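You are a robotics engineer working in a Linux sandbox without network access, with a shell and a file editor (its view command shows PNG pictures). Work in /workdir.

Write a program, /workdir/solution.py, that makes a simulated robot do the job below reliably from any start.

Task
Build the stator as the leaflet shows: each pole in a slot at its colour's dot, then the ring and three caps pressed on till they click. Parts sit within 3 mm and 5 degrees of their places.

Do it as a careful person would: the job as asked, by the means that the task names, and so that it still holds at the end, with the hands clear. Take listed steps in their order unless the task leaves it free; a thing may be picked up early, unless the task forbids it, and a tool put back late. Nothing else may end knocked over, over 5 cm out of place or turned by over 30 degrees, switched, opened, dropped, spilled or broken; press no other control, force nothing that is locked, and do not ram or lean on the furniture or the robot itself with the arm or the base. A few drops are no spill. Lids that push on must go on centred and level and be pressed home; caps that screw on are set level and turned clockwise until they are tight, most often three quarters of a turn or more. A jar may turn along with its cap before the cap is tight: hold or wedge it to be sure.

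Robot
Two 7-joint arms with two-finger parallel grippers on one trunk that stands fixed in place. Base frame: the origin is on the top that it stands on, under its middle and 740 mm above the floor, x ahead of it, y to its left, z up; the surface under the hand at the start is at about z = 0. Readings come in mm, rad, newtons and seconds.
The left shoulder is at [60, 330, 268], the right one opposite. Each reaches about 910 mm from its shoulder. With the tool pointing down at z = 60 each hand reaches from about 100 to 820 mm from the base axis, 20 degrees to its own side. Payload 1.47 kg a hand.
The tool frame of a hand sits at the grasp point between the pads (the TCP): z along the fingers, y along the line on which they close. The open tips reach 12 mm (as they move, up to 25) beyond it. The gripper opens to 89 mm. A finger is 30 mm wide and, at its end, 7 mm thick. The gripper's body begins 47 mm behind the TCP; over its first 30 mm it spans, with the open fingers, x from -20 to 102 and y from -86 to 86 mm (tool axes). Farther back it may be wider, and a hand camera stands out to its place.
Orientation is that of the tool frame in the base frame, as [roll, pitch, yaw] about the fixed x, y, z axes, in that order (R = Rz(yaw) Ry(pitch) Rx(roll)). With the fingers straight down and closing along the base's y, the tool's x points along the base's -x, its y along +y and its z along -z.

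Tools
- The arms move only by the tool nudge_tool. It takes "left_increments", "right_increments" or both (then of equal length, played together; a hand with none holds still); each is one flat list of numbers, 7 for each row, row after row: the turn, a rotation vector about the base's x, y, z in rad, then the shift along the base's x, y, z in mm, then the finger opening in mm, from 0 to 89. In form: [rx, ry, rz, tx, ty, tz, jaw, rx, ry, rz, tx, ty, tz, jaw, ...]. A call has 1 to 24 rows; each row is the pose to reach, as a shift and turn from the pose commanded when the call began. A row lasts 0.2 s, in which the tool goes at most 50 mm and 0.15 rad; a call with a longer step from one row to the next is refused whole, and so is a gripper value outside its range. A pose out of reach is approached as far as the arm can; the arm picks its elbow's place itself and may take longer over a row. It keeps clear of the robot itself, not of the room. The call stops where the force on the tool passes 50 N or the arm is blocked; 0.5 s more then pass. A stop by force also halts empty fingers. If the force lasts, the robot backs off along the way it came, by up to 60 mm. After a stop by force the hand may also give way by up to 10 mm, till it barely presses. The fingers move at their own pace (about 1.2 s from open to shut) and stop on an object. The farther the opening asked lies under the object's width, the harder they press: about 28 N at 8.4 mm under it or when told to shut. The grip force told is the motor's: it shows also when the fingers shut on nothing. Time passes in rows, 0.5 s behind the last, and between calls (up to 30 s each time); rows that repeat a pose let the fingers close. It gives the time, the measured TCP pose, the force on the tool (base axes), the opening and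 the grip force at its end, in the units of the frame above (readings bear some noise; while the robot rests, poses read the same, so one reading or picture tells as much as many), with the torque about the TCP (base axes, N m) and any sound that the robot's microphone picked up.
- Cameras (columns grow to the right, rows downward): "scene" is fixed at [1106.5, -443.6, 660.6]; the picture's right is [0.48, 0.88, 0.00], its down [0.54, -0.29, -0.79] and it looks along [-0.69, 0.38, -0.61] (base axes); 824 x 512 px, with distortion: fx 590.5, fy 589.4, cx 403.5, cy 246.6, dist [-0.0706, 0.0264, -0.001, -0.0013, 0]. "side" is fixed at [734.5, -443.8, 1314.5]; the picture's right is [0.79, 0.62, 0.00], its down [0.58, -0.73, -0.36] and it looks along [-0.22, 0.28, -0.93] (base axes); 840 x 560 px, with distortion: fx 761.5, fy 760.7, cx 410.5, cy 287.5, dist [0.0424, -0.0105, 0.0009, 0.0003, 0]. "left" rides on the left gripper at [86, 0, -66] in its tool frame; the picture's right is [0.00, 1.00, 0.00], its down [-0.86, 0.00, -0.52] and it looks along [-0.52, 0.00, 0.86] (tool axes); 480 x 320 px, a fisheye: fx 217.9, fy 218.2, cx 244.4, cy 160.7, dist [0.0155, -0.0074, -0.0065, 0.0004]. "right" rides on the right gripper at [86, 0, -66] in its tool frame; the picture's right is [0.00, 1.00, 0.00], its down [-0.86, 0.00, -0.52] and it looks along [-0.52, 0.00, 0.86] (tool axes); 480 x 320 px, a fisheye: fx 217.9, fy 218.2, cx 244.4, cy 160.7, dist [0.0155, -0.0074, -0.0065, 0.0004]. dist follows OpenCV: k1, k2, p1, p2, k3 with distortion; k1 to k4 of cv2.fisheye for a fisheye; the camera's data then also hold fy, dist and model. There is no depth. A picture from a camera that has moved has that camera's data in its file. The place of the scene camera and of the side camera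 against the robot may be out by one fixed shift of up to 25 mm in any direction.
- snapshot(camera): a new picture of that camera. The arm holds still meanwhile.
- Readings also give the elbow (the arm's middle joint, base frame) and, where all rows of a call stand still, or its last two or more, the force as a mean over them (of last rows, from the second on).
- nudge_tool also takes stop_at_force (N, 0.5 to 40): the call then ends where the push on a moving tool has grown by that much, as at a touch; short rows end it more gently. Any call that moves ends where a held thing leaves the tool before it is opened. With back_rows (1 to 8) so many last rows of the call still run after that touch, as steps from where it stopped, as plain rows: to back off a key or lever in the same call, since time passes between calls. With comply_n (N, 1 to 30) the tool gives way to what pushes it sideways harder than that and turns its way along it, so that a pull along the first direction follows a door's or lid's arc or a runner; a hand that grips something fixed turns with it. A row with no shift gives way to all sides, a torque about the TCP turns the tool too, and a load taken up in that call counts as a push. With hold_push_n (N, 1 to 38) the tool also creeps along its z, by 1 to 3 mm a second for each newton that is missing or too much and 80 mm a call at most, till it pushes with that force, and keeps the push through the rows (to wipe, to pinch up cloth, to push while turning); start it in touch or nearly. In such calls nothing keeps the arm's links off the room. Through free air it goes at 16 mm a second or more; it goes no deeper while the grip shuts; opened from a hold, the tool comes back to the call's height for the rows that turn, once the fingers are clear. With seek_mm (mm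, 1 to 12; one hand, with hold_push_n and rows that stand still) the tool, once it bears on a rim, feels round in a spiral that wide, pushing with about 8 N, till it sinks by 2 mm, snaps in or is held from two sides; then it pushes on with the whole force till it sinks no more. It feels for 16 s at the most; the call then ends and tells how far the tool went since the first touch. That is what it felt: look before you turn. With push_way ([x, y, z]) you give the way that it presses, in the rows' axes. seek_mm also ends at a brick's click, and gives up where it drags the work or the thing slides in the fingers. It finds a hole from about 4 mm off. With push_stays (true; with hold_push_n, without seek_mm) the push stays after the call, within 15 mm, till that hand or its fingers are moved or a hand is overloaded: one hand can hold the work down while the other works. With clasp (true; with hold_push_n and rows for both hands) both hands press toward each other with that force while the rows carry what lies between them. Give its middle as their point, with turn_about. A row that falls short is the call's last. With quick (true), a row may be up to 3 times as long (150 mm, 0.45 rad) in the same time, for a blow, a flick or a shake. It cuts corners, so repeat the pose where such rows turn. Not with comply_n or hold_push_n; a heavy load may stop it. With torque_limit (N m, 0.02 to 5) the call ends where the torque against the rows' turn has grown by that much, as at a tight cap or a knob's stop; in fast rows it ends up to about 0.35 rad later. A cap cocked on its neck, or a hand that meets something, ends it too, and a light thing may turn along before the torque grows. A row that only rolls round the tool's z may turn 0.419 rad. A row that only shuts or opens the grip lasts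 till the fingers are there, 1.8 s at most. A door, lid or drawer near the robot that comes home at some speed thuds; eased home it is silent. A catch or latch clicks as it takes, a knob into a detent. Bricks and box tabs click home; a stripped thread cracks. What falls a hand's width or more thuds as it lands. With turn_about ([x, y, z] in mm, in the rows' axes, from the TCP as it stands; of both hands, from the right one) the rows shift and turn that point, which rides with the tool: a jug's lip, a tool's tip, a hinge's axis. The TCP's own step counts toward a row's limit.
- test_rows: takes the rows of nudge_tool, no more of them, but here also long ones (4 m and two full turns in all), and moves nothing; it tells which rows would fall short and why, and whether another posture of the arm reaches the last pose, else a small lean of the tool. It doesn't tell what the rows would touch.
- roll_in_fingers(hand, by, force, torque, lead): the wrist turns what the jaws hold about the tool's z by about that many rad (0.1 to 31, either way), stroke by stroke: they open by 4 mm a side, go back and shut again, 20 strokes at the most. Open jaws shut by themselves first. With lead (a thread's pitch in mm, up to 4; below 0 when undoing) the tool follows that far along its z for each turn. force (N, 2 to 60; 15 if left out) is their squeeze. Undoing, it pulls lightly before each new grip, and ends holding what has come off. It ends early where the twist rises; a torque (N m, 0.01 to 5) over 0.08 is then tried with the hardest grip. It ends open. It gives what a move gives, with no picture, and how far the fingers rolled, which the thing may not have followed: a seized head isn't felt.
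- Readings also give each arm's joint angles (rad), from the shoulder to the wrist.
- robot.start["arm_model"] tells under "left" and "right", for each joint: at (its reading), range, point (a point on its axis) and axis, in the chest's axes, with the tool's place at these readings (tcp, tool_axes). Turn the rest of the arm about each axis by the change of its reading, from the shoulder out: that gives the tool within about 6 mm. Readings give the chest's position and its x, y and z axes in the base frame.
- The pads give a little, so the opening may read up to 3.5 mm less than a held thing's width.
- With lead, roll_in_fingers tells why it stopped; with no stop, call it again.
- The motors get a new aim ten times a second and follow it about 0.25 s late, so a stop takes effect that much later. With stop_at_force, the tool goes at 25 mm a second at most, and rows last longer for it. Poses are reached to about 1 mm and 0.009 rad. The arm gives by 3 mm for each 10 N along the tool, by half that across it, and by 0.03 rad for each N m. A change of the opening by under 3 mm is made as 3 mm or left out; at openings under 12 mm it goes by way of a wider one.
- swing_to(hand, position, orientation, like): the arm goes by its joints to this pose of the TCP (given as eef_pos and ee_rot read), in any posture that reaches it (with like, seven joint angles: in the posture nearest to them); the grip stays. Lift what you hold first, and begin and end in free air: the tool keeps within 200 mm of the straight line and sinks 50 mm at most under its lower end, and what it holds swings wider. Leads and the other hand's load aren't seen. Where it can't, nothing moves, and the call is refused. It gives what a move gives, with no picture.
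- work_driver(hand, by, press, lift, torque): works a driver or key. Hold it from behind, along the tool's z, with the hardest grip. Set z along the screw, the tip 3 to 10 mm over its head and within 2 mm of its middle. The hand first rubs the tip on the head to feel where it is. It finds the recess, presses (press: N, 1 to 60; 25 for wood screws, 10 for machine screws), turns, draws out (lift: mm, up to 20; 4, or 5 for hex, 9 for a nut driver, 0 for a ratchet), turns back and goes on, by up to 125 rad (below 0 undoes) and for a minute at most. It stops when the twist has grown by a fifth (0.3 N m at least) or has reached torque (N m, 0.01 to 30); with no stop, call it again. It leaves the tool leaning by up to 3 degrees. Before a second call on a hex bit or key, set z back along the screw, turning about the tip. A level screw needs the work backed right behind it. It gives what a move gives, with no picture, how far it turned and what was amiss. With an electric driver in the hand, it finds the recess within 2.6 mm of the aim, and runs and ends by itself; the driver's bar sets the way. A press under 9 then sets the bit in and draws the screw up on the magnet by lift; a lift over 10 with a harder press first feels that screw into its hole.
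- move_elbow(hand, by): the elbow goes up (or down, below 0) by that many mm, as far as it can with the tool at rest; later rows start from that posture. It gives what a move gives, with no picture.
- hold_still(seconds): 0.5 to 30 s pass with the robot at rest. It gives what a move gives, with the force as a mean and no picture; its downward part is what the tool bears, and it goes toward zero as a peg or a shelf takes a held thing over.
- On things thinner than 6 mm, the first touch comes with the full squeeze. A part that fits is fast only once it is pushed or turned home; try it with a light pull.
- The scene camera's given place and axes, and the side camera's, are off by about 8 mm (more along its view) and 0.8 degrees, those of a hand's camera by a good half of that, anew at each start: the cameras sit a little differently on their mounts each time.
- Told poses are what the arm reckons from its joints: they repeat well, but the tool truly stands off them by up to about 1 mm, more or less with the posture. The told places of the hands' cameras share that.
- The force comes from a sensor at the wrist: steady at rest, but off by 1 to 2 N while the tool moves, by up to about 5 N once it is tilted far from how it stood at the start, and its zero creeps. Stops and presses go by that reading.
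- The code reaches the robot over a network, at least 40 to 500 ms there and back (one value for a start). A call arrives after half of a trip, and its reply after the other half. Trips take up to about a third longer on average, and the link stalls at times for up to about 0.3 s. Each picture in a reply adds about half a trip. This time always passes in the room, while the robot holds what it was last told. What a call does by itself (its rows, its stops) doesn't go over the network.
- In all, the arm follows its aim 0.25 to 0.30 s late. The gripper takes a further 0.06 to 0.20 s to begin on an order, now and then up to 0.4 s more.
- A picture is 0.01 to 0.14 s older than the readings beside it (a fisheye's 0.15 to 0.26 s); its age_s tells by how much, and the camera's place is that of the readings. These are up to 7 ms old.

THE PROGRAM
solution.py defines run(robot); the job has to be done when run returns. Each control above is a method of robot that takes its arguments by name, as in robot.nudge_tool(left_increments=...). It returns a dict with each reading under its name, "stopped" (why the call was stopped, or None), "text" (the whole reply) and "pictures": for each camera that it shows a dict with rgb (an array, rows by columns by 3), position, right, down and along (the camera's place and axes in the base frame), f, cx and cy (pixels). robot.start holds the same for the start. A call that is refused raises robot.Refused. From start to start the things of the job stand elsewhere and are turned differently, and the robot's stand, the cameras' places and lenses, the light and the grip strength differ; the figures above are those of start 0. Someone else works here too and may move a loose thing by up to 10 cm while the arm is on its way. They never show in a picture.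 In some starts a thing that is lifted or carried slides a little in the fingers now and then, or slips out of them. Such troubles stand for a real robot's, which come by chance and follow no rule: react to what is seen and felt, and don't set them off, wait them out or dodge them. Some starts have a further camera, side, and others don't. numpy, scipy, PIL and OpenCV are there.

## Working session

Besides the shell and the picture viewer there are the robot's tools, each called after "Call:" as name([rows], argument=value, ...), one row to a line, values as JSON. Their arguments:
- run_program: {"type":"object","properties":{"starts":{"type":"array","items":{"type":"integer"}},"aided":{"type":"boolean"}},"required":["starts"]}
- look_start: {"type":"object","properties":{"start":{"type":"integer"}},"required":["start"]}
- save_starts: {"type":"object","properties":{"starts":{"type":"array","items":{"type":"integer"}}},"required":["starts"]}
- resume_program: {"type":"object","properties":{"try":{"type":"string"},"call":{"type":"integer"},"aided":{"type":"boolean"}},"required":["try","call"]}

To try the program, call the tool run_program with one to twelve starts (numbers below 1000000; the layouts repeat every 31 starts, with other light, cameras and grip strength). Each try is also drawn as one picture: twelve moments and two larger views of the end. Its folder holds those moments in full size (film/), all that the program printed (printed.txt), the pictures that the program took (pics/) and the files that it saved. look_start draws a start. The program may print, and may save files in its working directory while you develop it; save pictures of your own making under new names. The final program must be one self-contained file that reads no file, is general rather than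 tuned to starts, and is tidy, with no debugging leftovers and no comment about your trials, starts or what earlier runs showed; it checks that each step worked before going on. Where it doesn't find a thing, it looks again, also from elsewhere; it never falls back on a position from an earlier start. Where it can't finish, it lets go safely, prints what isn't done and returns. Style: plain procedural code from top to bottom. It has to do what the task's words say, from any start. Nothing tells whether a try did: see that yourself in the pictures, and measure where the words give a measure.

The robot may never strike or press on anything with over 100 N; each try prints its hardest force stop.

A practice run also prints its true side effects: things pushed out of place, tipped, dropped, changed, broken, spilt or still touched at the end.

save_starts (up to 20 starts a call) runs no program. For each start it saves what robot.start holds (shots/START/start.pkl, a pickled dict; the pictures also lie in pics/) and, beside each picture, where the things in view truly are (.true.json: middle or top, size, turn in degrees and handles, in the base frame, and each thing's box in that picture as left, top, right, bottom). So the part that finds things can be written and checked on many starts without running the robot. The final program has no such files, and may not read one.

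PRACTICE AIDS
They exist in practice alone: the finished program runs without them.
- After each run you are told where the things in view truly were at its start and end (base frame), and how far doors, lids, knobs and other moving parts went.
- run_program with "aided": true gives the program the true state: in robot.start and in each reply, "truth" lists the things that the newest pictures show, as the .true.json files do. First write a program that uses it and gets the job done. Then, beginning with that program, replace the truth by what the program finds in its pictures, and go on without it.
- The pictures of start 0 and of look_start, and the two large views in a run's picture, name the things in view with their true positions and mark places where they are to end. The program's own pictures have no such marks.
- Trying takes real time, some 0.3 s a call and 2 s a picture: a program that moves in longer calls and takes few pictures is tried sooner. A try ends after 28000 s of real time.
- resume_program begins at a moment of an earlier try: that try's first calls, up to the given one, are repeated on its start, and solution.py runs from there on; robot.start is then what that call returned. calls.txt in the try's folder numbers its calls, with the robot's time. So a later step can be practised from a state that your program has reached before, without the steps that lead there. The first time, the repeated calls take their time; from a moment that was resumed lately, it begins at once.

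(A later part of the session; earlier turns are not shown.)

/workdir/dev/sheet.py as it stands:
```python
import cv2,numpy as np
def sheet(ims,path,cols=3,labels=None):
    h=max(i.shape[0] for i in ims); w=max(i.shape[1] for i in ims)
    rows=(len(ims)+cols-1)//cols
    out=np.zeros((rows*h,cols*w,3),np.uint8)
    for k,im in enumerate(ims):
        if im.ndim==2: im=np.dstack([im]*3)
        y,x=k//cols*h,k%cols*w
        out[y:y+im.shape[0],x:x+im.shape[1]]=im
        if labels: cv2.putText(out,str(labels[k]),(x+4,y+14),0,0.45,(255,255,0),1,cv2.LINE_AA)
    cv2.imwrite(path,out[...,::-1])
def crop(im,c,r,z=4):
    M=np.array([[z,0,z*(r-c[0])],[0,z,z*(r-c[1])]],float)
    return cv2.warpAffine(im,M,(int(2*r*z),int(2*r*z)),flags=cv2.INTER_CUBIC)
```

```bash
cd /workdir && ls runs/036_start1013 runs/036_start1013/film; cat runs/036_start1013/printed.txt; cat src/10_head.py src/20_camera.py src/25_parts.py
```

```text
runs/036_start1013:
calls.txt
film
film.png
pics
printed.txt
solution.py

runs/036_start1013/film:
00_0s.png
01_49s.png
02_84s.png
03_141s.png
04_227s.png
05_353s.png
06_490s.png
07_676s.png
08_834s.png
09_1032s.png
10_1206s.png
11_1473s.png
red pole: stopped (left hand): the held thing left the tool; the commanded pose is now the measured one; trying again.
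yellow pole: stopped in row 5 (left hand): the held thing left the tool; the commanded pose is now the measured one; trying again.
yellow pole: the part is not as it was seen; trying again.
The stator is built.
"""Builds the stator: nine poles into their slots, then the ring, then three caps.

Lengths are in mm, angles in rad, forces in N; poses are given in the base frame.
"""
from types import SimpleNamespace

import cv2
import numpy as np
from scipy.optimize import least_squares
from scipy.spatial.transform import Rotation

HANDS = ("left", "right")
UP = np.array([0.0, 0.0, 1.0])
TIME_LIMIT = 4500.0  # seconds after which no new attempt is begun

S = SimpleNamespace()  # what is known of the robot and the table; filled by run()


class Setback(Exception):
    """A step did not work out; the caller looks again and tries anew."""


# ---------------------------------------------------------------- geometry

def rot_z(a):
    c, s = np.cos(a), np.sin(a)
    o = np.zeros_like(c)
    return np.stack([c, -s, o, s, c, o, o, o, o + 1], -1).reshape(np.shape(a) + (3, 3))


def rot_y(a):
    c, s = np.cos(a), np.sin(a)
    o = np.zeros_like(c)
    return np.stack([c, o, s, o, o + 1, o, -s, o, c], -1).reshape(np.shape(a) + (3, 3))


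def rot(vector):
    return Rotation.from_rotvec(vector).as_matrix()


def rotvec(matrix):
    return Rotation.from_matrix(matrix).as_rotvec()


def wrap(a):
    return (a + np.pi) % (2 * np.pi) - np.pi


def norm(v):
    return np.linalg.norm(v, axis=-1)


def heading(a):
    return np.stack([np.cos(a), np.sin(a), np.zeros_like(a, float)], -1)


def azimuth(v):
    return np.arctan2(v[..., 1], v[..., 0])


def at_height(p, z):
    return np.array([p[0], p[1], z], float)


def pointing_down(yaw, tilt=0.0):
    """Tool axes with the camera's side towards `yaw`; a tilt above 0 raises that side."""
    return rot_z(yaw) @ np.diag([1.0, -1.0, -1.0]) @ rot_y(tilt)


# ---------------------------------------------------------------- cameras

def camera_of(picture):
    u, _, vt = np.linalg.svd(np.array([picture["right"], picture["down"], picture["along"]], float))
    return SimpleNamespace(origin=np.array(picture["position"], float), axes=u @ vt, rgb=picture["rgb"],
                           focal=np.array([picture["f"], picture.get("fy", picture["f"])]),
                           centre=np.array([picture["cx"], picture["cy"]]),
                           k=np.array(picture.get("dist", np.zeros(5)), float),
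                           fisheye=picture.get("model") == "fisheye")


def remounted(cam, error):
    """The camera shifted by error[:3] along its own axes and turned by error[3:]."""
    return SimpleNamespace(**{**vars(cam), "origin": cam.origin + error[:3] @ cam.axes,
                              "axes": rot(error[3:]) @ cam.axes})


def distort(cam, x, y):
    k, r2 = cam.k, x * x + y * y
    if cam.fisheye:
        s = 1 + r2 * (k[0] + r2 * (k[1] + r2 * (k[2] + r2 * k[3])))
        return np.stack([x * s, y * s], -1)
    s = 1 + r2 * (k[0] + r2 * (k[1] + r2 * k[4]))
    return np.stack([x * s + 2 * k[2] * x * y + k[3] * (r2 + 2 * x * x),
                     y * s + 2 * k[3] * x * y + k[2] * (r2 + 2 * y * y)], -1)


def project(cam, points):
    """Pixels of the points; far outside the picture for those out of the lens's field."""
    x, y, z = np.moveaxis((points - cam.origin) @ cam.axes.T, -1, 0)
    side = np.maximum(np.hypot(x, y), 1e-9)
    angle = np.arctan2(side, z)
    scale = (angle if cam.fisheye else np.tan(angle)) / side
    pixels = distort(cam, x * scale, y * scale) * cam.focal + cam.centre
    return np.where((angle < (1.4 if cam.fisheye else 0.9))[..., None], pixels, -1000.0)


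def rays(cam, pixels):
    seen = (pixels - cam.centre) / cam.focal
    xy = seen
    for _ in range(6):
        xy = xy + seen - distort(cam, xy[..., 0], xy[..., 1])
    side = np.maximum(norm(xy), 1e-9)[..., None]
    angle = side if cam.fisheye else np.arctan(side)
    return np.concatenate([xy / side * np.sin(angle), np.cos(angle)], -1) @ cam.axes


def on_level(cam, pixels, z):
    """Where the pixels' rays meet the level plane at height z."""
    v = rays(cam, pixels)
    return cam.origin + v * (z - cam.origin[2]) / np.minimum(v[..., 2:], -1e-3)


def look_up(cam, image, points):
    """Values of an image of this camera at the points (rows by columns by 3); 0 outside it."""
    return cv2.remap(image, project(cam, points).astype(np.float32), None, cv2.INTER_LINEAR)


# ---------------------------------------------------------------- the parts

COLOURS = ("red", "yellow", "blue")
MATERIALS = ("plastic", "steel", "coil", "black", "brass", "white", "hole")
PLATE_TOP, DOT_CIRCLE, DOT_RADIUS = 12.0, 67.0, 4.75
PLATE, HUB, SHAFT = (74.0, PLATE_TOP), (29.0, 42.0), (12.0, 64.0)  # radius and height
POLE_CIRCLE, POLE_SEAT, RING_SEAT, CAP_SEAT = 41.9, 31.0, 56.5, 69.5
STUD_CIRCLE, STUD_ANGLES = 19.1, np.radians([60, 180, 300])


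def circle(radius, corners, x=0.0, y=0.0):
    return radius * heading(np.arange(corners) * 2 * np.pi / corners)[:, :2] + (x, y)


def wedge(x0, half0, x1, half1):
    return np.array([(x0, -half0), (x1, -half1), (x1, half1), (x0, half0)], float)


def face(outline, z, material, facing=1):
    return [(np.c_[outline, np.full(len(outline), z)][::facing], material)]


def prism(outline, bottom, top, material, sides=None):
    walls = [(np.array([(*a, bottom), (*b, bottom), (*b, top), (*a, top)]), sides or material)
             for a, b in zip(outline, np.roll(outline, -1, 0))]
    return walls + face(outline, top, material) + face(outline, bottom, material, -1)


def make_shape(pieces, stack_axis, rests, mark):
    """A part of convex pieces that lie in a row along one axis. It can rest with any of `rests` pointing down."""
    faces = [item for piece in pieces for item in piece]
    corners = np.vstack([outline for outline, _ in faces])
    spans = [(min(o[:, stack_axis].min() for o, _ in piece), max(o[:, stack_axis].max() for o, _ in piece))
             for piece in pieces for _ in piece]
    # A mark is a face of the material `mark` that lies on an end face of its piece.
    marks, first = [], 1
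    for piece in pieces:
        top = next(k for k, (outline, _) in enumerate(piece) if np.ptp(outline[:, 2]) == 0)
        marks += [(first + k, first + top + int(outline[0, 2] < 0)) for k, (outline, material) in enumerate(piece)
                  if k > top + 1 and material == mark]
        first += len(piece)
    return SimpleNamespace(marks=marks, corners=corners, cuts=np.cumsum([0] + [len(outline) for outline, _ in faces]),
                           normals=np.array([np.cross(o[1] - o[0], o[2] - o[1]) for o, _ in faces]),
                           materials=np.array([-1] + [MATERIALS.index(material) for _, material in faces]),
                           stack_axis=stack_axis, spans=np.array(spans), radius=norm(corners).max(),
                           rests=np.array(rests, float) / norm(np.array(rests, float))[:, None])


# Each part's frame lies in its middle, z up as fitted. A pole's x points outwards, the ring's at its keyway.
PINS = ((7.2, 6.1), (7.2, -6.1))
BOBBIN = [prism(wedge(-10.85, 9.8, -8.7, 9.8), -19, 17.1, "plastic"),
          prism(wedge(-8.7, 8.8, 10.8, 12.8), -18.6, 17.1, "plastic", "coil")
          + face(circle(1.6, 6, *PINS[0]), 18, "steel") + face(circle(1.6, 6, *PINS[1]), 18, "steel"),
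          prism(wedge(10.8, 14.7, 13.3, 14.7), -19, 17.1, "plastic")]
SHOE = np.array([(13.3, -17.5), (16, -18.5), (17.8, -9), (18.4, 0), (17.8, 9), (16, 18.5), (13.3, 17.5)])
POLE = make_shape(BOBBIN + [prism(wedge(-18.5, 5, -10.85, 2.5), -13, 11, "steel"), prism(SHOE, -13, 11, "steel")], 0,
                  [(0, 0, -1), (0, 0, 1), (-0.29, 1, 0), (-0.29, -1, 0), (-1, 0, 0), (1, 0, 0)], None)
RING = make_shape([prism(circle(29.8, 24), -14, -12.5, "black") + face(circle(9.1, 16), -14, "hole", -1),
                   prism(circle(25.9, 24), -12.5, 3, "black") + face(circle(9.1, 16), 3, "hole")
                   + face(wedge(8, 3.4, 13, 3.4), 3, "hole") + face(wedge(15, 0.1, 24.1, 4.1), 3, "white")]
                  + [prism(circle(2.8, 8, *STUD_CIRCLE * heading(a)[:2]), 3, 12.5, "brass") for a in STUD_ANGLES], 2,
                  [(0, 0, -1), (0, 0, 1), (1, 0, 0.2)], "white")
CAP = make_shape([prism(circle(6.5, 16), -9, 9, "white") + face(circle(3.2, 10), -9, "hole", -1)], 2,
                 [(0, 0, -1), (0, 0, 1), (1, 0, 0)], "hole")
GIRTH, HALF_HEIGHT = {"cap": 7, "ring": 30}, {"cap": 9, "ring": 13}
NAMES = {"red": "red pole", "yellow": "yellow pole", "blue": "blue pole", "ring": "ring", "cap": "cap"}
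SHAPES = {"red": POLE, "yellow": POLE, "blue": POLE, "ring": RING, "cap": CAP}


def resting(shape, down, xy, yaw):
    """Place and axes of a part that rests on the mat with its direction `down` pointing down."""
    axis = np.cross(down, -UP) + (1e-9, 0, 0)
    R = rot_z(yaw) @ rot(axis / norm(axis) * np.arccos(-down[2]))
    return at_height(xy, (shape.corners @ down).max()), R
```

```bash
cd /workdir && cat src/90_job.py
```

```text
# ---------------------------------------------------------------- fitting

def fitting_pose(grip):
    """The tool's pose when the held part sits in its place."""
    p, angle = seat(grip.hold.kind, grip.index)
    R = pointing_down(angle + grip.turn)
    return p - R @ S.held[grip.hand].p, R


def line_up(grip, gap):
    """Brings the held part over its place, `gap` higher than it will sit, measuring the carrier on the way."""
    hand = grip.hand
    for _ in range(3):
        p, R = fitting_pose(grip)
        q, cost = station(hand, p, R, S.held[hand].width)
        if not np.isfinite(cost):
            raise Setback("the place is out of this hand's reach")
        travel(hand, q)
        if not locate_carrier(take_picture(hand)):
            S.stator_looks = 3
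            raise Setback("the carrier's dots do not show")
        if norm(fitting_pose(grip)[0] - p) < 15:
            break
    p, R = fitting_pose(grip)
    move(hand, p + (gap + 6) * UP, R, stop_at_force=8)
    locate_carrier(take_picture(hand))


def height(hand):
    return tool_pose(hand)[0][2]


def feel_in(grip, gap, entered, force):
    """Lowers the part gently and, where it meets a rim, feels round till it gets within `entered` of its seat."""
    hand = grip.hand
    line_up(grip, gap)
    for search in (2, 2.5, 4):
        p, R = fitting_pose(grip)
        move_exactly(hand, p + gap * UP, R, stop_at_force=8)
        move(hand, S.aim[hand][0] - (gap + 2) * UP, step=2.5, stop_at_force=4)
        if entered < height(hand) - p[2] < gap + 2:
            press(hand, force, seek_mm=search)
        if height(hand) - p[2] < entered:
            return
        rise_to(hand, p[2] + gap + 6, step=5)
        locate_carrier(take_picture(hand))
    S.stator_looks = 3
    raise Setback("the part does not go in")


def push_home(hand, top, opening, forces, clicks=-np.inf):
    """Feels with the finger tips whether the part's top is at this point; pushes while it is higher or a click is due."""
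    level = top[2] + tip_reach(opening) + 2
    rise_to(hand, level + 14)
    set_jaw(hand, opening)
    move(hand, at_height(top, level + 12), stop_at_force=6)
    move(hand, at_height(S.aim[hand][0], level - 6), step=2, stop_at_force=6)
    for force in forces:
        if -2.5 < height(hand) - level < 8 and (height(hand) - level > 1.2 or S.clicks < clicks):
            press(hand, force)
    miss = height(hand) - level
    rise_to(hand, level + 20)
    if abs(miss) > 2.5:
        S.stator_looks = 3
        raise Setback(f"the part's top is {miss:.0f} mm off its height")


def fit_pole(grip):
    hand = grip.hand
    feel_in(grip, 29, 12, 8)
    move(hand, S.aim[hand][0] + UP)
    set_jaw(hand, 29)
    S.held[hand] = None
    middle, angle = seat(grip.hold.kind, grip.index)
    push_home(hand, middle - 2.5 * heading(angle) + 17.1 * UP, 0, (15, 28))


def straighten_pole(kind, index):
    """Turns a fitted pole square to its slot by gripping its flanges."""
    hand, R, _ = go_over_slot(kind, index)
    middle, angle = seat(kind, index)
    set_jaw(hand, 34)
    move_exactly(hand, middle + 0.6 * heading(angle) + 50 * UP, R, stop_at_force=6)
    if not move(hand, S.aim[hand][0] - 12 * UP, step=2, stop_at_force=3):
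        set_jaw(hand, 16)
        set_jaw(hand, 29)
    rise_to(hand, HOVER)


def poles_sit_well():
    """Checks the poles by their pins, as later work can turn them in their slots; sets those straight that need it."""
    shifts = {place: [] for place in S.fitted}
    cams = look_at_stator()
    for cam in cams:
        locate_carrier(cam)
        for place in S.fitted:
            middle, angle = seat(*place)
            shift = find_pins(close_up(cam, middle, POLE.radius + 5), middle, rot_z(angle), 3.5)
            shifts[place] += [] if shift is None else [shift[1]]
    amiss = [place for place, seen in shifts.items() if len(seen) < len(cams) / 2]
    turned = [place for place, seen in shifts.items() if place not in amiss and abs(np.median(seen)) > 1.15]
    for place in amiss:
        S.fitted.remove(place)
        S.stator_looks = 3
    for place in turned:
        straighten_pole(*place)
    return not amiss + turned


def click_home(grip, clicks, top, tips_apart, opening):
    """Lets go of the part and presses on its top till the clicks reach this count. Without a click it must bear a light pull."""
    hand, hold, (p, R) = grip.hand, S.held[grip.hand], fitting_pose(grip)
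    set_jaw(hand, opening)
    S.held[hand] = None
    move(hand, S.aim[hand][0], R)
    push_home(hand, seat(hold.kind, grip.index)[0] + top * UP, tips_apart, (26, 32, 38), clicks)
    if S.clicks < clicks:
        set_jaw(hand, opening)
        move(hand, p + 2 * UP, step=4, stop_at_force=5)
        shut_on_part(hand)
        if not move(hand, S.aim[hand][0] + 12 * UP, step=1, stop_at_force=2.5):
            S.held[hand] = hold
            raise Setback("the part does not click")
        set_jaw(hand, opening)
        S.clicks = clicks


def ring_on_shaft(cam):
    """The best fit to the picture of a ring that sits on the shaft."""
    locate_carrier(cam)
    p, angle = seat("ring", 0)
    cam.valid &= ~silhouettes(cam, [(*p[:2], SHAFT[0] + 1, SHAFT[1], RING_SEAT)])
    view, freedom = close_up(cam, p, RING.radius + 5), np.diag([1.5, 1.5, 1.5, 0, 0, 1])[[0, 1, 2, 5]]
    fit = min((refine_pose(view, "ring", RING, p + 1.5 * UP, rot_z(angle + turn), freedom, rounds=4)
               for turn in np.linspace(-0.12, 0.12, 5)), key=lambda fit: fit.misfit)
    return refine_pose(view, "ring", RING, fit.p, fit.R, freedom, rounds=12)


def fit_ring(grip):
    """The key leaves the ring some play, and the click fixes its turn; so it is set straight before it is pressed."""
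    hand, clicks = grip.hand, S.clicks + 1
    feel_in(grip, 26, 12, 10)
    for _ in range(4):
        set_jaw(hand, 70)
        turn = wrap(azimuth(ring_on_shaft(take_picture(hand)).R[:, 0]) - seat("ring", 0)[1])
        if abs(turn) < np.radians(2) or S.clicks >= clicks:
            return click_home(grip, clicks, 3, 43, 70)
        shut_on_part(hand)
        move(hand, S.aim[hand][0], rot_z(-turn) @ S.aim[hand][1])
    raise Setback("the ring cannot be set straight")


def fit_cap(grip):
    clicks = S.clicks + 1
    feel_in(grip, 14, 7, 8)
    if S.clicks < clicks:
        press(grip.hand, 16)
    click_home(grip, clicks, HALF_HEIGHT["cap"], 0, 22)


def install(kind, places):
    """Fits one part of this kind in one of the places and gives that place."""
    clicks, grip = S.clicks, None
    for _ in range(30):
        if S.reply["clock"] > TIME_LIMIT:
            raise Setback("the time is up")
        try:
            if grip and S.clicks > clicks:  # it has clicked home, whatever went wrong after that
                if S.held[grip.hand]:
                    S.held[grip.hand] = None
                    set_jaw(grip.hand, width(grip.hand) + 10)
                return grip.index
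            clear_hands(places)
            part = None if S.stator_looks else find_part(kind)
            if part is None:
                index = recover(kind, places)
                if index is not None:
                    return index
                continue
            S.in_vain.append((kind, part.p))  # until the part is in the fingers
            grip = plan_fitting(part, places) if part.R[2, 2] > 0.7 else None
            if grip:
                pick_up(grip, part)
                {"ring": fit_ring, "cap": fit_cap}.get(kind, fit_pole)(grip)
                return grip.index
            rearrange(part, places)
        except (Setback, S.robot.Refused, ValueError, cv2.error) as setback:
            print(f"{NAMES[kind]}: {setback}; trying again.")
    raise Setback(f"no attempt with the {NAMES[kind]} worked")


# ---------------------------------------------------------------- the job

def look_round():
    """Pictures from all round, taken with both hands high up."""
    cams = []
    for hand in HANDS:
        p, R = link_frames(hand, joints(hand))[-1]
        q = postures(hand, at_height(p, 360), R)
        q = q[np.argmin(norm(q - joints(hand)))]
        for q7 in np.sign(q[6]) * np.array([2.4, 0.8, -0.8, -2.4]):
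            swing(hand, np.r_[q[:6], q7])
            cams.append(take_picture(hand))
    return cams


def measure_carrier():
    """Sets up the hands' cameras on the carrier and reads its dots and its key; gives the pictures, or none if it fails."""
    S.dot_colours, cams = np.zeros((9, 3)), []
    for hand in sorted(HANDS, key=lambda hand: norm(SHOULDER[hand] - S.centre)):
        for _ in range(3):
            try:
                cams += calibrate(hand)
                S.calibrated = sorted({hand, *S.calibrated})
                break
            except Setback as setback:
                print(f"Measuring with the {hand} hand: {setback}.")
    keys = sum((key_scores(cam) for cam in cams), np.zeros(9))
    S.key = int(np.argmax(keys))
    dots_read = S.dot_colours.any(1).all() and (np.bincount(np.argmax(S.dot_colours, 1), minlength=3) == 3).all()
    return cams if dots_read and keys[S.key] > 1.5 * np.sort(keys)[-2] else []


def survey():
    """Maps the room and finds the carrier and the loose parts."""
    wide = look_round()
    views = wide
    for attempt in range(5):
        places = carrier_candidates(views + [take_picture(name) for name in S.fixed_cameras])
        if places:
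            S.centre = places[attempt // 2 % len(places)]
            map_room(wide, S.centre)
            S.resting = {hand: resting_postures(hand) for hand in HANDS}
            close = measure_carrier()
            if close:
                cams = [remounted(cam, S.mount[cam.name]) for cam in wide] + close
                fit_leaflet(cams)
                for cam in cams:
                    note_parts(cam)
                return
            for hand in HANDS:
                step_aside(hand, np.array([[*S.centre, 250]]))
        views = [take_picture(hand) for hand in HANDS] if places else look_round()
    raise Setback("the carrier was not found")


def open_places(kind):
    return [index for index in S.places[kind] if (kind, index) not in S.fitted]


def fit_all(kinds):
    for kind in kinds:
        while open_places(kind):
            S.fitted.append((kind, install(kind, open_places(kind))))


def build():
    """Follows the leaflet: the poles colour by colour, the ring, the caps."""
    S.places = {colour: np.flatnonzero(np.argmax(S.dot_colours, 1) == k) for k, colour in enumerate(COLOURS)}
    S.places.update(ring=[0], cap=[0, 1, 2])
    for _ in range(4):
        fit_all(COLOURS)
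        try:
            clear_hands([])
            if poles_sit_well():
                break
        except Setback as setback:
            print(f"Checking the poles: {setback}.")
    else:
        print("A pole may not sit quite straight.")
    fit_all(COLOURS + ("ring", "cap"))


def withdraw():
    """Puts down whatever the hands still hold and takes them away from the stator."""
    for _ in range(3):
        try:
            clear_hands([])
            for hand in S.resting:
                if norm((tool_pose(hand)[0] - S.centre)[:2]) < 150:
                    step_aside(hand, np.array([[*S.centre, 150]]))
            return
        except Setback as setback:
            print(f"Withdrawing: {setback}.")
    for hand in HANDS:
        if S.held[hand]:
            move(hand, at_height(S.aim[hand][0], 28), step=8, stop_at_force=3)
            set_jaw(hand, width(hand) + 20)
            rise_to(hand, HOVER)


def run(robot):
    S.robot, S.reply, S.random = robot, robot.start, np.random.default_rng(0)
    S.fixed_cameras = [name for name in robot.start["pictures"] if name not in HANDS]
    S.aim, S.settled = {hand: tool_pose(hand) for hand in HANDS}, True
    S.jaw, S.held, S.mount = dict.fromkeys(HANDS, 89.0), dict.fromkeys(HANDS), dict.fromkeys(HANDS, np.zeros(6))
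    S.failed, S.blocked, S.resting, S.calibrated = {hand: [] for hand in HANDS}, [], {}, []
    S.yaw, S.loose, S.in_vain, S.fitted, S.clicks, S.stator_looks = 0.0, [], [], [], 0, 0
    try:
        survey()
        build()
        print("The stator is built." if S.clicks >= 4 else "Not done: a part that had clicked has come loose again.")
    except Setback as setback:
        missing = {kind: (1 if kind == "ring" else 3) - sum(other == kind for other, _ in S.fitted) for kind in NAMES}
        print(f"Not done, as {setback}: " + ", ".join(f"{count} x {NAMES[kind]}" for kind, count in missing.items() if count) + ".")
    try:
        withdraw()
    except Setback as setback:
        print(f"Not done: clearing the hands, as {setback}.")
```

```bash
cd /workdir && cat src/80_handling.py
```

```text
# ---------------------------------------------------------------- finding the loose parts

def note_parts(cam):
    """Brings the list of loose parts up to date with the picture, and gives what it shows."""
    spots, bare = spot_parts(cam), np.float32(mat_mask(cam.rgb) & cam.valid)
    patch = np.c_[np.vstack([circle(k / 4, 8 * k) for k in range(1, 5)]), np.zeros(80)][None]
    S.loose = [spot for spot in S.loose if norm(spot.p - cam.origin) > 450
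               or look_up(cam, bare, spot.p + patch * (15 + 0.03 * spot.distance)).min() < 0.9]
    for spot in spots:
        known = min((other for other in S.loose if other.kind == spot.kind),
                    key=lambda other: norm(other.p - spot.p), default=None)
        if known is None or norm(known.p - spot.p) > 18 + 0.035 * max(spot.distance, known.distance):
            known = SimpleNamespace(**vars(spot), trust=0.0)
            S.loose.append(known)
        known.trust += min(1, 300 / spot.distance) * (1 if spot.plain else 0.1)
        if spot.distance < known.distance + 50:
            known.p, known.distance = spot.p, spot.distance
    return spots


def failures(kind, p, reach=30.0):
    """How many attempts to take such a part from this place have come to nothing."""
    return sum(norm((p - place)[..., :2]) < reach for other, place in S.in_vain if other == kind)


def best_hint(kind, trust=0.0):
    return max((spot for spot in S.loose if spot.kind == kind and spot.trust > trust and failures(kind, spot.p) < 3),
               key=lambda spot: spot.trust, default=None)


def forget(kind, p, reach=30.0):
    S.loose = [spot for spot in S.loose if spot.kind != kind or norm((spot.p - p)[:2]) > reach]


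def expect(kind, p):
    """Makes this place the first one to look at for such a part."""
    forget(kind, p)
    S.loose.append(SimpleNamespace(kind=kind, p=at_height(p, 15), distance=400.0, trust=100.0))


def search_table(kind):
    """Looks over the mat with the fixed cameras, then from one place after another, till such a part shows."""
    for name in S.fixed_cameras:
        note_parts(take_picture(name))
    places = [p for p in GRID[30::36, 18::36].reshape(-1, 3) if on_workplace(p) and on_grid(S.mat_depth, p) > 20 and 150 < norm(p) < 900]
    for p in sorted(places, key=lambda p: norm(p - S.centre) + 150 * S.random.random()):
        if best_hint(kind, 0.18):
            return
        try:
            note_parts(look_at(p, height=230))
        except Setback as setback:
            print(f"No look from there: {setback}.")


def cylinder(kind, p):
    """An upright cylinder (x, y, radius, height) round an upright part with its middle at p."""
    return (*p[:2], GIRTH.get(kind, 19), p[2] + HALF_HEIGHT.get(kind, 18))


def obstacles(spots=(), part=None):
    """The stator and the loose parts other than this one."""
    return ([(*S.centre[:2], radius, height) for radius, height in (PLATE, HUB, SHAFT)]
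            + [cylinder(kind, seat(kind, index)[0]) for kind, index in S.fitted]
            + [cylinder(spot.kind, at_height(spot.p, HALF_HEIGHT.get(spot.kind, 18))) for spot in spots
               if spot.distance < 400 and norm((spot.p - part.p)[:2]) > (40 if spot.kind == part.kind != "cap" else 12)])


def lies(part):
    return abs(part.R[2, 2]) < 0.7


def sight_part(kind, place, sides=()):
    """Looks at the place from close by and measures the nearest part of this kind; None if none shows."""
    forget(kind, place, 1.0)
    cam = look_at(place, sides=sides)
    spots = note_parts(cam)
    near = [spot.p for spot in spots if spot.kind == kind and norm(spot.p - place) < 130]
    for p in sorted(near, key=lambda p: norm(p - place)) or [place]:
        part = match_part(cam, kind, p) if on_workplace(p) and failures(kind, p) < 3 else None
        if part and on_workplace(part.p) and not on_leaflet(cam, part.p):
            expect(kind, part.p)
            part.things = obstacles(spots, part)
            return part
        forget(kind, p)
    return None


def look_again(part):
    """A second measure of a part that lies on its side or was seen badly."""
    axis = azimuth(part.R[:, 2])
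    try:  # which end of a lying part is which shows only from one of them
        again = sight_part(part.kind, part.p, (axis, axis + np.pi) if lies(part) else ())
    except Setback as setback:
        print(f"No second look: {setback}.")
        again = None
    return again if again and (lies(part) or doubt(again) < doubt(part)) else part


def find_part(kind):
    """A measured part of this kind on the mat, or None."""
    searches = 0
    for _ in range(12):
        if not best_hint(kind, 0.0 if searches else 0.6) and searches < 2:
            search_table(kind)
            searches += 1
        if not best_hint(kind):
            break
        part = sight_part(kind, best_hint(kind).p)
        if part:
            return look_again(part) if lies(part) or part.misfit > 0.4 else part
    return None


# ---------------------------------------------------------------- gripping

def tool_for(hold, p, R):
    """The tool's pose when the part that it holds in this way has the pose p, R."""
    axes = R @ hold.R.T
    return p - axes @ hold.p, axes


def plan_grip(hand, part, R, middle, opening):
    """A grip with tool axes R that has the part's middle at this point of the tool frame."""
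    hold = SimpleNamespace(kind=part.kind, p=np.array(middle, float), R=R.T @ part.R)
    q, cost = station(hand, *tool_for(hold, part.p, part.R), opening, part.things)
    return SimpleNamespace(hand=hand, hold=hold, opening=opening, q=q, cost=cost)


def seat(kind, index):
    """Middle and direction of a fitted part."""
    if kind in COLOURS:
        angle = slot_angles(S.yaw)[index]
        return S.centre + POLE_CIRCLE * heading(angle) + POLE_SEAT * UP, angle
    angle = slot_angles(S.yaw)[S.key]
    if kind == "ring":
        return S.centre + RING_SEAT * UP, angle
    angle += STUD_ANGLES[index]
    return S.centre + STUD_CIRCLE * heading(angle) + CAP_SEAT * UP, angle


def plan_fitting(part, places, known=None):
    """The easiest way to take an upright part straight to one of the places, or None."""
    kind, known, best = part.kind, {} if known is None else known, None
    if kind in COLOURS:  # by the top of the bobbin's two flanges
        ways = [(side * np.pi / 2, (0, -1.15 * side, 37.5), 44, [side * np.pi / 2]) for side in (-1, 1)]
    elif kind == "ring":  # the finger tips must later pass beside its studs
        ways = [(turn, (0, 0, 17.3), 80, [turn]) for turn in np.radians(np.arange(0, 360, 60))]
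    else:  # the fingers must pass between the other caps
        ways = [(turn, (0, 0, 21), 36, [0, np.pi]) for turn in np.radians(np.arange(0, 360, 45))]
    for hand in S.calibrated:
        for turn, middle, opening, fitting_turns in ways:
            grip = plan_grip(hand, part, pointing_down(azimuth(part.R[:, 0]) + turn), middle, opening)
            for index in places if grip.cost < EASY else []:
                for fitting_turn in fitting_turns:
                    if (hand, index, fitting_turn) not in known:
                        p, angle = seat(kind, index)
                        known[hand, index, fitting_turn] = station(hand, p + middle[2] * UP, pointing_down(angle + fitting_turn),
                                                                   opening, start=grip.q)[1]
                    cost = grip.cost + known[hand, index, fitting_turn]
                    if cost < (best.cost if best else 2 * EASY):
                        best = SimpleNamespace(**{**vars(grip), "cost": cost}, index=index, turn=fitting_turn)
    return best


def shut_on_part(hand, giving_way=False):
    """Shuts the fingers; if asked, the hand gives way meanwhile, so as to centre itself on a part that is stuck."""
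    opening = S.jaw[hand]
    if giving_way:
        S.jaw[hand] = 0.0
        move(hand, S.aim[hand][0], settle=14, comply_n=2)
        S.aim[hand] = tool_pose(hand)
    set_jaw(hand, 0)
    if width(hand) < 8:
        set_jaw(hand, opening)
        raise Setback("the fingers shut on nothing")


def pick_up(grip, part):
    """Goes down to the part, measuring it again on the way, and lifts it."""
    hand, hold = grip.hand, grip.hold
    set_jaw(hand, max(grip.opening, 60))
    travel(hand, grip.q)
    S.jaw[hand] = grip.opening
    for going_down, over in ((move, 45), (move_exactly, part.p[2] + tip_reach(grip.opening) - hold.p[2] + 8)):
        seen = match_part(take_picture(hand), part.kind, part.p, like=part.R)
        if seen is None or norm(seen.p - part.p) > 12 or turn_between(part.kind, seen.R, part.R) > 1:
            raise Setback("the part is not as it was seen")
        part = seen
        p, R = tool_for(hold, part.p, part.R)
        going_down(hand, p + over * UP, R)
    aim = S.aim[hand][0] - (tool_pose(hand)[0][2] - p[2]) * UP
    if move(hand, aim, step=4, stop_at_force=5) and tool_pose(hand)[0][2] > p[2] + 2.5:
        raise Setback("the fingers met something on the way down")
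    p, R = tool_pose(hand)
    shut_on_part(hand)
    # The pads centre the part between them; along them it stays where it was.
    middle = (part.p - p) @ R
    S.held[hand] = SimpleNamespace(kind=part.kind, p=np.array([middle[0], hold.p[1], middle[2]]), R=hold.R, width=width(hand))
    forget(part.kind, part.p)
    S.in_vain.pop()
    rise_to(hand, HOVER)


def free_places(things):
    """Open spots on the mat within easy reach, in no particular order."""
    points = GRID[::4, ::4].reshape(-1, 3)
    taken = np.array([thing[:2] for thing in things] + [spot.p[:2] for spot in S.loose])
    good = ((on_grid(S.mat_depth, points) > 45) & (norm(points[:, None, :2] - taken).min(1) > 75) & ~near_robot(points, 180)
            & (norm(points - S.centre) > 150) & (norm(points - S.centre) < 420) & (points[:, 0] > 150))
    return S.random.permutation(points[good])


def plan_setting_down(hand, hold, tilt, places, things, start=None):
    """A pose in which the hand can leave the part on the mat, best one from which it can then be fitted."""
    shape, known, best = SHAPES[hold.kind], {}, SimpleNamespace(cost=np.inf)
    for count, spot in enumerate(free_places(things)[:250]):
        R = pointing_down(S.random.uniform(-np.pi, np.pi), tilt)
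        axes = R @ hold.R
        p = at_height(spot, -(shape.corners @ axes[2]).min()) - R @ hold.p
        q, cost = station(hand, p, R, 70, things, start)
        if cost < best.cost:
            if axes[2, 2] > 0.8:
                left = SimpleNamespace(kind=hold.kind, things=things)
                left.p, left.R = resting(shape, -UP, spot, azimuth(axes[:, 0] + np.cross(axes[:, 1], UP)))
                after = plan_fitting(left, places, known)
                cost += after.cost if after else 3 * EASY + norm(spot - S.centre) / 30
            else:
                cost += norm(spot - (430, 0, 0)) / 30
            if cost < best.cost:
                best = SimpleNamespace(cost=cost, q=q, p=p, R=R, spot=spot)
        if count > 30 and best.cost < EASY * (1 + count / 100):
            break
    return best


def set_down(hand, target):
    """Lowers the held part till it touches the mat, and lets go."""
    hold = S.held[hand]
    if not np.isfinite(target.cost):
        raise Setback("there is no free place for the part")
    travel(hand, target.q)
    move(hand, target.p + 14 * UP, target.R, stop_at_force=8)
    move(hand, target.p - 3 * UP, step=2, stop_at_force=2.5)
    S.held[hand] = None
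    expect(hold.kind, target.spot)
    set_jaw(hand, hold.width + 24)
    rise_to(hand, HOVER)


def clear_hands(places):
    """Leaves both hands empty and above the table; what one still holds goes back on the mat."""
    for hand in HANDS:
        if not S.settled:
            rest()
        hold, (p, R) = S.held[hand], tool_pose(hand)
        if hold and (width(hand) < hold.width - 6 or S.jaw[hand] > 0):
            S.held[hand] = None
            expect(hold.kind, p + R @ hold.p)
            S.stator_looks = 3 * int(norm((p - S.centre)[:2]) < 200)
        rise_to(hand, HOVER)
        if S.held[hand]:
            set_down(hand, plan_setting_down(hand, hold, np.arcsin(R[2, 0]), places, obstacles()))


def deepest_hold(part, R, tilts, opening):
    """Where in the tool frame the part's middle lies deepest between the pads with the fingers touching nothing."""
    shape, axes = SHAPES[part.kind], R.T @ part.R
    along, depth = np.reshape(np.meshgrid(np.arange(-12, 12.1), np.arange(-8, 12.1, 0.5)), (2, -1))
    middles = np.stack([along, 0 * along, tip_reach(0.85 * np.ptp(shape.corners @ axes[1])) - depth], 1)
    score = np.minimum(15 - abs(along), depth) + 0.3 * shape.radius - 3 - 0.02 * abs(along)
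    for tilt, spare in zip(tilts, (1.2, 0.0)):
        height = -(shape.corners @ (pointing_down(0, tilt) @ axes)[2]).min()
        score[15 * abs(np.sin(tilt)) + along * np.sin(tilt) + depth * np.cos(tilt) > height - spare] = 0
    balls = np.array(finger_balls(opening))
    score[(distance_to(part.things, part.p + (balls[:, :3] - middles[:, None]) @ R.T) < balls[:, 3] + 1).any(1)] = 0
    return middles[np.argmax(score)], score.max()


def plan_moving(part, ways, places):
    """The best grip among the ways (the tool's yaw, its tilts at the start and the end) and where to set the part down."""
    grips, best = [], None
    for yaw, tilts in ways:
        R = pointing_down(yaw, tilts[0])
        across = np.ptp(SHAPES[part.kind].corners @ part.R.T @ R[:, 1])
        askew = abs(np.sin(2 * (yaw - ways[0][0]))) * (part.kind in COLOURS or lies(part))
        for play in (24, 10):
            middle, depth = deepest_hold(part, R, tilts, min(across + play, 89))
            for hand in HANDS if depth > 1.5 else []:
                grip = plan_grip(hand, part, R, middle, min(across + play, 89))
                grip.tilt = tilts[1]
                grip.cost += (3 * tilts[0] ** 2 + 10 / depth + 30 / play + 4 * (hand not in S.calibrated) + 6 * askew
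                              + 3 * (part.kind in COLOURS) * abs(grip.hold.R[1, 1]))
                grips.append(grip)
            if depth > 10 and min(grip.cost for grip in grips[-2:]) < EASY:
                break
    for grip in sorted(grips, key=lambda grip: grip.cost)[:4]:
        if grip.cost < 3 * EASY and (best is None or grip.cost + 1.5 * EASY < best[0]):
            target = plan_setting_down(grip.hand, grip.hold, grip.tilt, places, part.things, grip.q)
            if grip.cost + target.cost < (best[0] if best else np.inf):
                best = (grip.cost + target.cost, grip, target)
    return best and best[1:]


def rearrange(part, places):
    """Moves a part that cannot be fitted from where it is to a better place, if it can with a quarter turn towards upright."""
    outwards = min((part.p - shoulder for shoulder in SHOULDER.values()), key=norm)
    first = azimuth(part.R[:, 2] if lies(part) else part.R[:, 0] if part.kind in COLOURS else outwards)
    yaws, plan = first + np.arange(24) * np.pi / 12, None
    if part.R[2, 2] < 0.7:
        # The end on the camera's side rises as the tilt grows.
        rising, sinking = (yaws[:1], yaws[12:13]) if lies(part) else [yaws[::6 if part.kind in COLOURS else 2]] * 2
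        turns = [(-0.26, 0.96), (-0.14, 1.04)]
        plan = plan_moving(part, [(yaw, tilts) for yaw in rising for tilts in turns]
                           + [(yaw, tilts[::-1]) for yaw in sinking for tilts in turns], places)
    for some_yaws, tilts in ((yaws[::2], (0, 0.35, 0.6, 0.87, -0.3)), (yaws, (0.2, 0.75, 1.04, -0.5))):
        plan = plan or plan_moving(part, [(yaw, (tilt, tilt)) for yaw in some_yaws for tilt in tilts], places)
    if plan is None:
        raise Setback("no hand can take the part where it lies")
    pick_up(plan[0], part)
    set_down(plan[0].hand, plan[1])
```

View /workdir/runs/036_start1013/film.png

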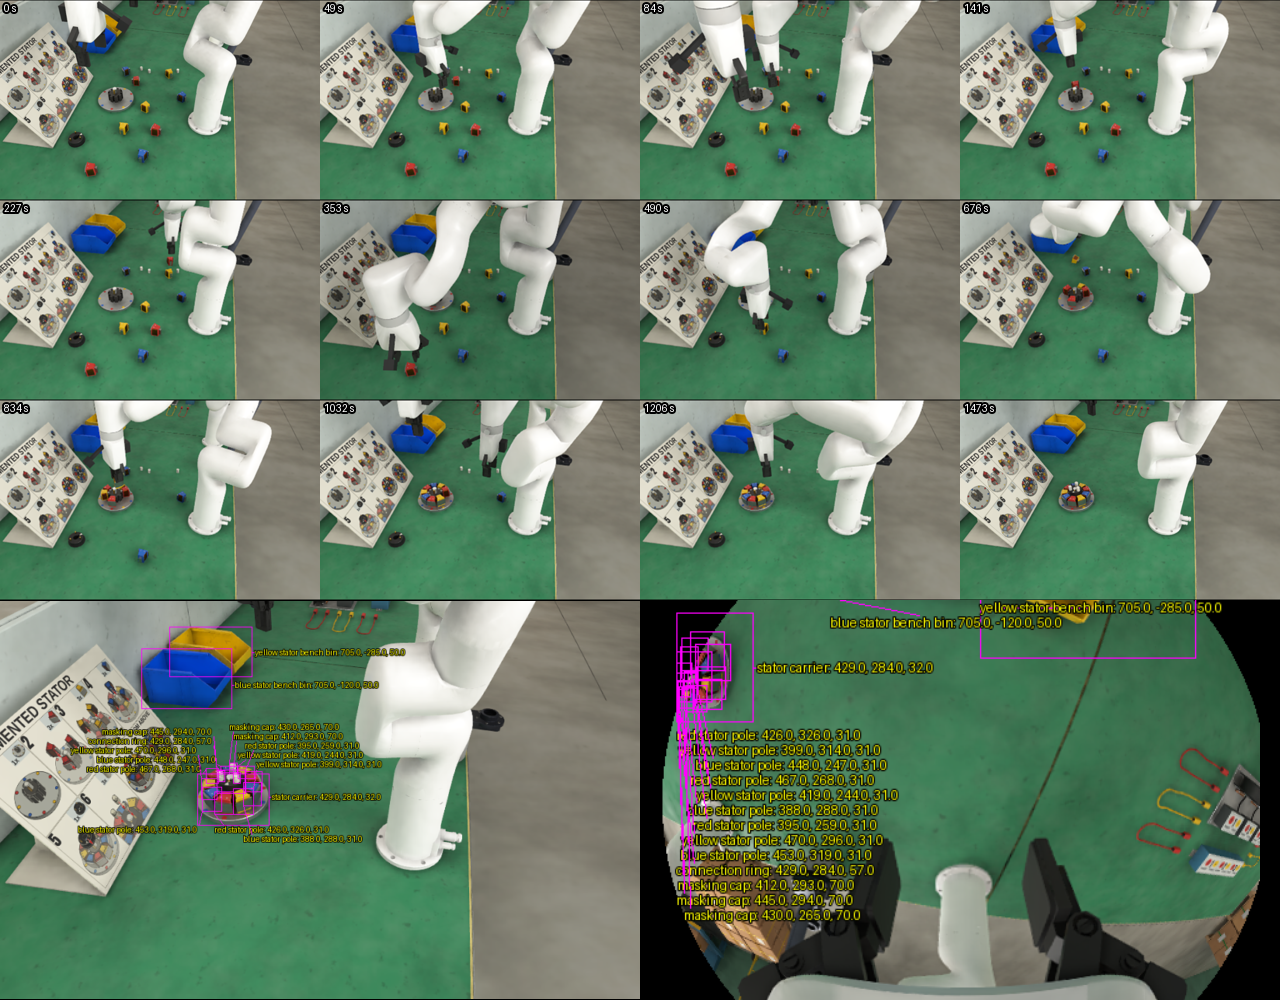

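```bash
cd /workdir && cat dev/env.py; echo ----; cat dev/ring1.py; echo ----; cat dev/calls.py; echo; grep -n -i "click" runs/036_start1013/calls.txt | cut -c1-200; wc -l runs/036_start1013/calls.txt; head -5 runs/036_start1013/calls.txt | cut -c1-250
```

```text
import sys,glob,pickle,json,time; sys.path.insert(0,'/workdir/dev')
from sheet import sheet,crop
for f in sorted(glob.glob('/workdir/src/*.py')): exec(compile(open(f).read(),f,'exec'))
np.set_printoptions(precision=2,suppress=True,linewidth=200)
exec(open('/workdir/dev/ov.py').read())
----
exec(open('dev/env.py').read())
import sys
for run in sys.argv[1:]:
    L=pickle.load(open(f'runs/{run}/log.pkl','rb'));print('==',run)
    last=None
    for e in L:
        h=e['cam']
        if not e['truth']: continue
        ring=[t for t in e['truth'] if 'ring' in t['name']];car=[t for t in e['truth'] if 'carrier' in t['name']]
        if not ring: continue
        r=ring[0];key=(tuple(np.round(r['centre'])),round(r['yaw']))
        if key==last: continue
        last=key
        s=''
        if h in HANDS:
            S.reply=e['st'];p,R=tool_pose(h);s=f"{h} tool {p.round(1)} yaw {np.degrees(azimuth(R[:,0])):.1f} w{width(h)}"
        print(e['n'],'ring',r['centre'],r['yaw'],r['tilt'],'carrier',[(c['centre'],c['yaw']) for c in car],s)
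----
exec(open('dev/env.py').read())
run,a,b=sys.argv[1],int(sys.argv[2]),int(sys.argv[3])
np.set_printoptions(precision=1)
for n,name,k,aim,r in pickle.load(open(f'runs/{run}/calls.pkl','rb')):
    if a<=n<=b:
        h=k.get('hand') or ('left' if 'left_increments' in k else 'right')
        if name=='hold_still': continue
        R=Rotation.from_euler('xyz',r[h+'_ee_rot']).as_matrix()
        print(n,name[:5],h[0],{x[:4]:y for x,y in k.items() if x in('stop_at_force','hold_push_n','comply_n','seek_mm')},np.array(r[h+'_eef_pos']),'yaw%.1f'%np.degrees(azimuth(R[:,0])),'tilt',np.degrees(R[:2,2]),r[h+'_contact_force'],r[h+'_torque'][2],r[h+'_width'],(r['stopped'] or '')[20:45],r.get('heard') or '', np.round(r[h+'_joint angles'],2).tolist() if len(sys.argv)>4 else '')

834 runs/036_start1013/calls.txt
1 1.1 s swing_to
2 2.4 s hold_still
3 2.6 s snapshot
4 5.4 s swing_to
5 6.7 s hold_still
```

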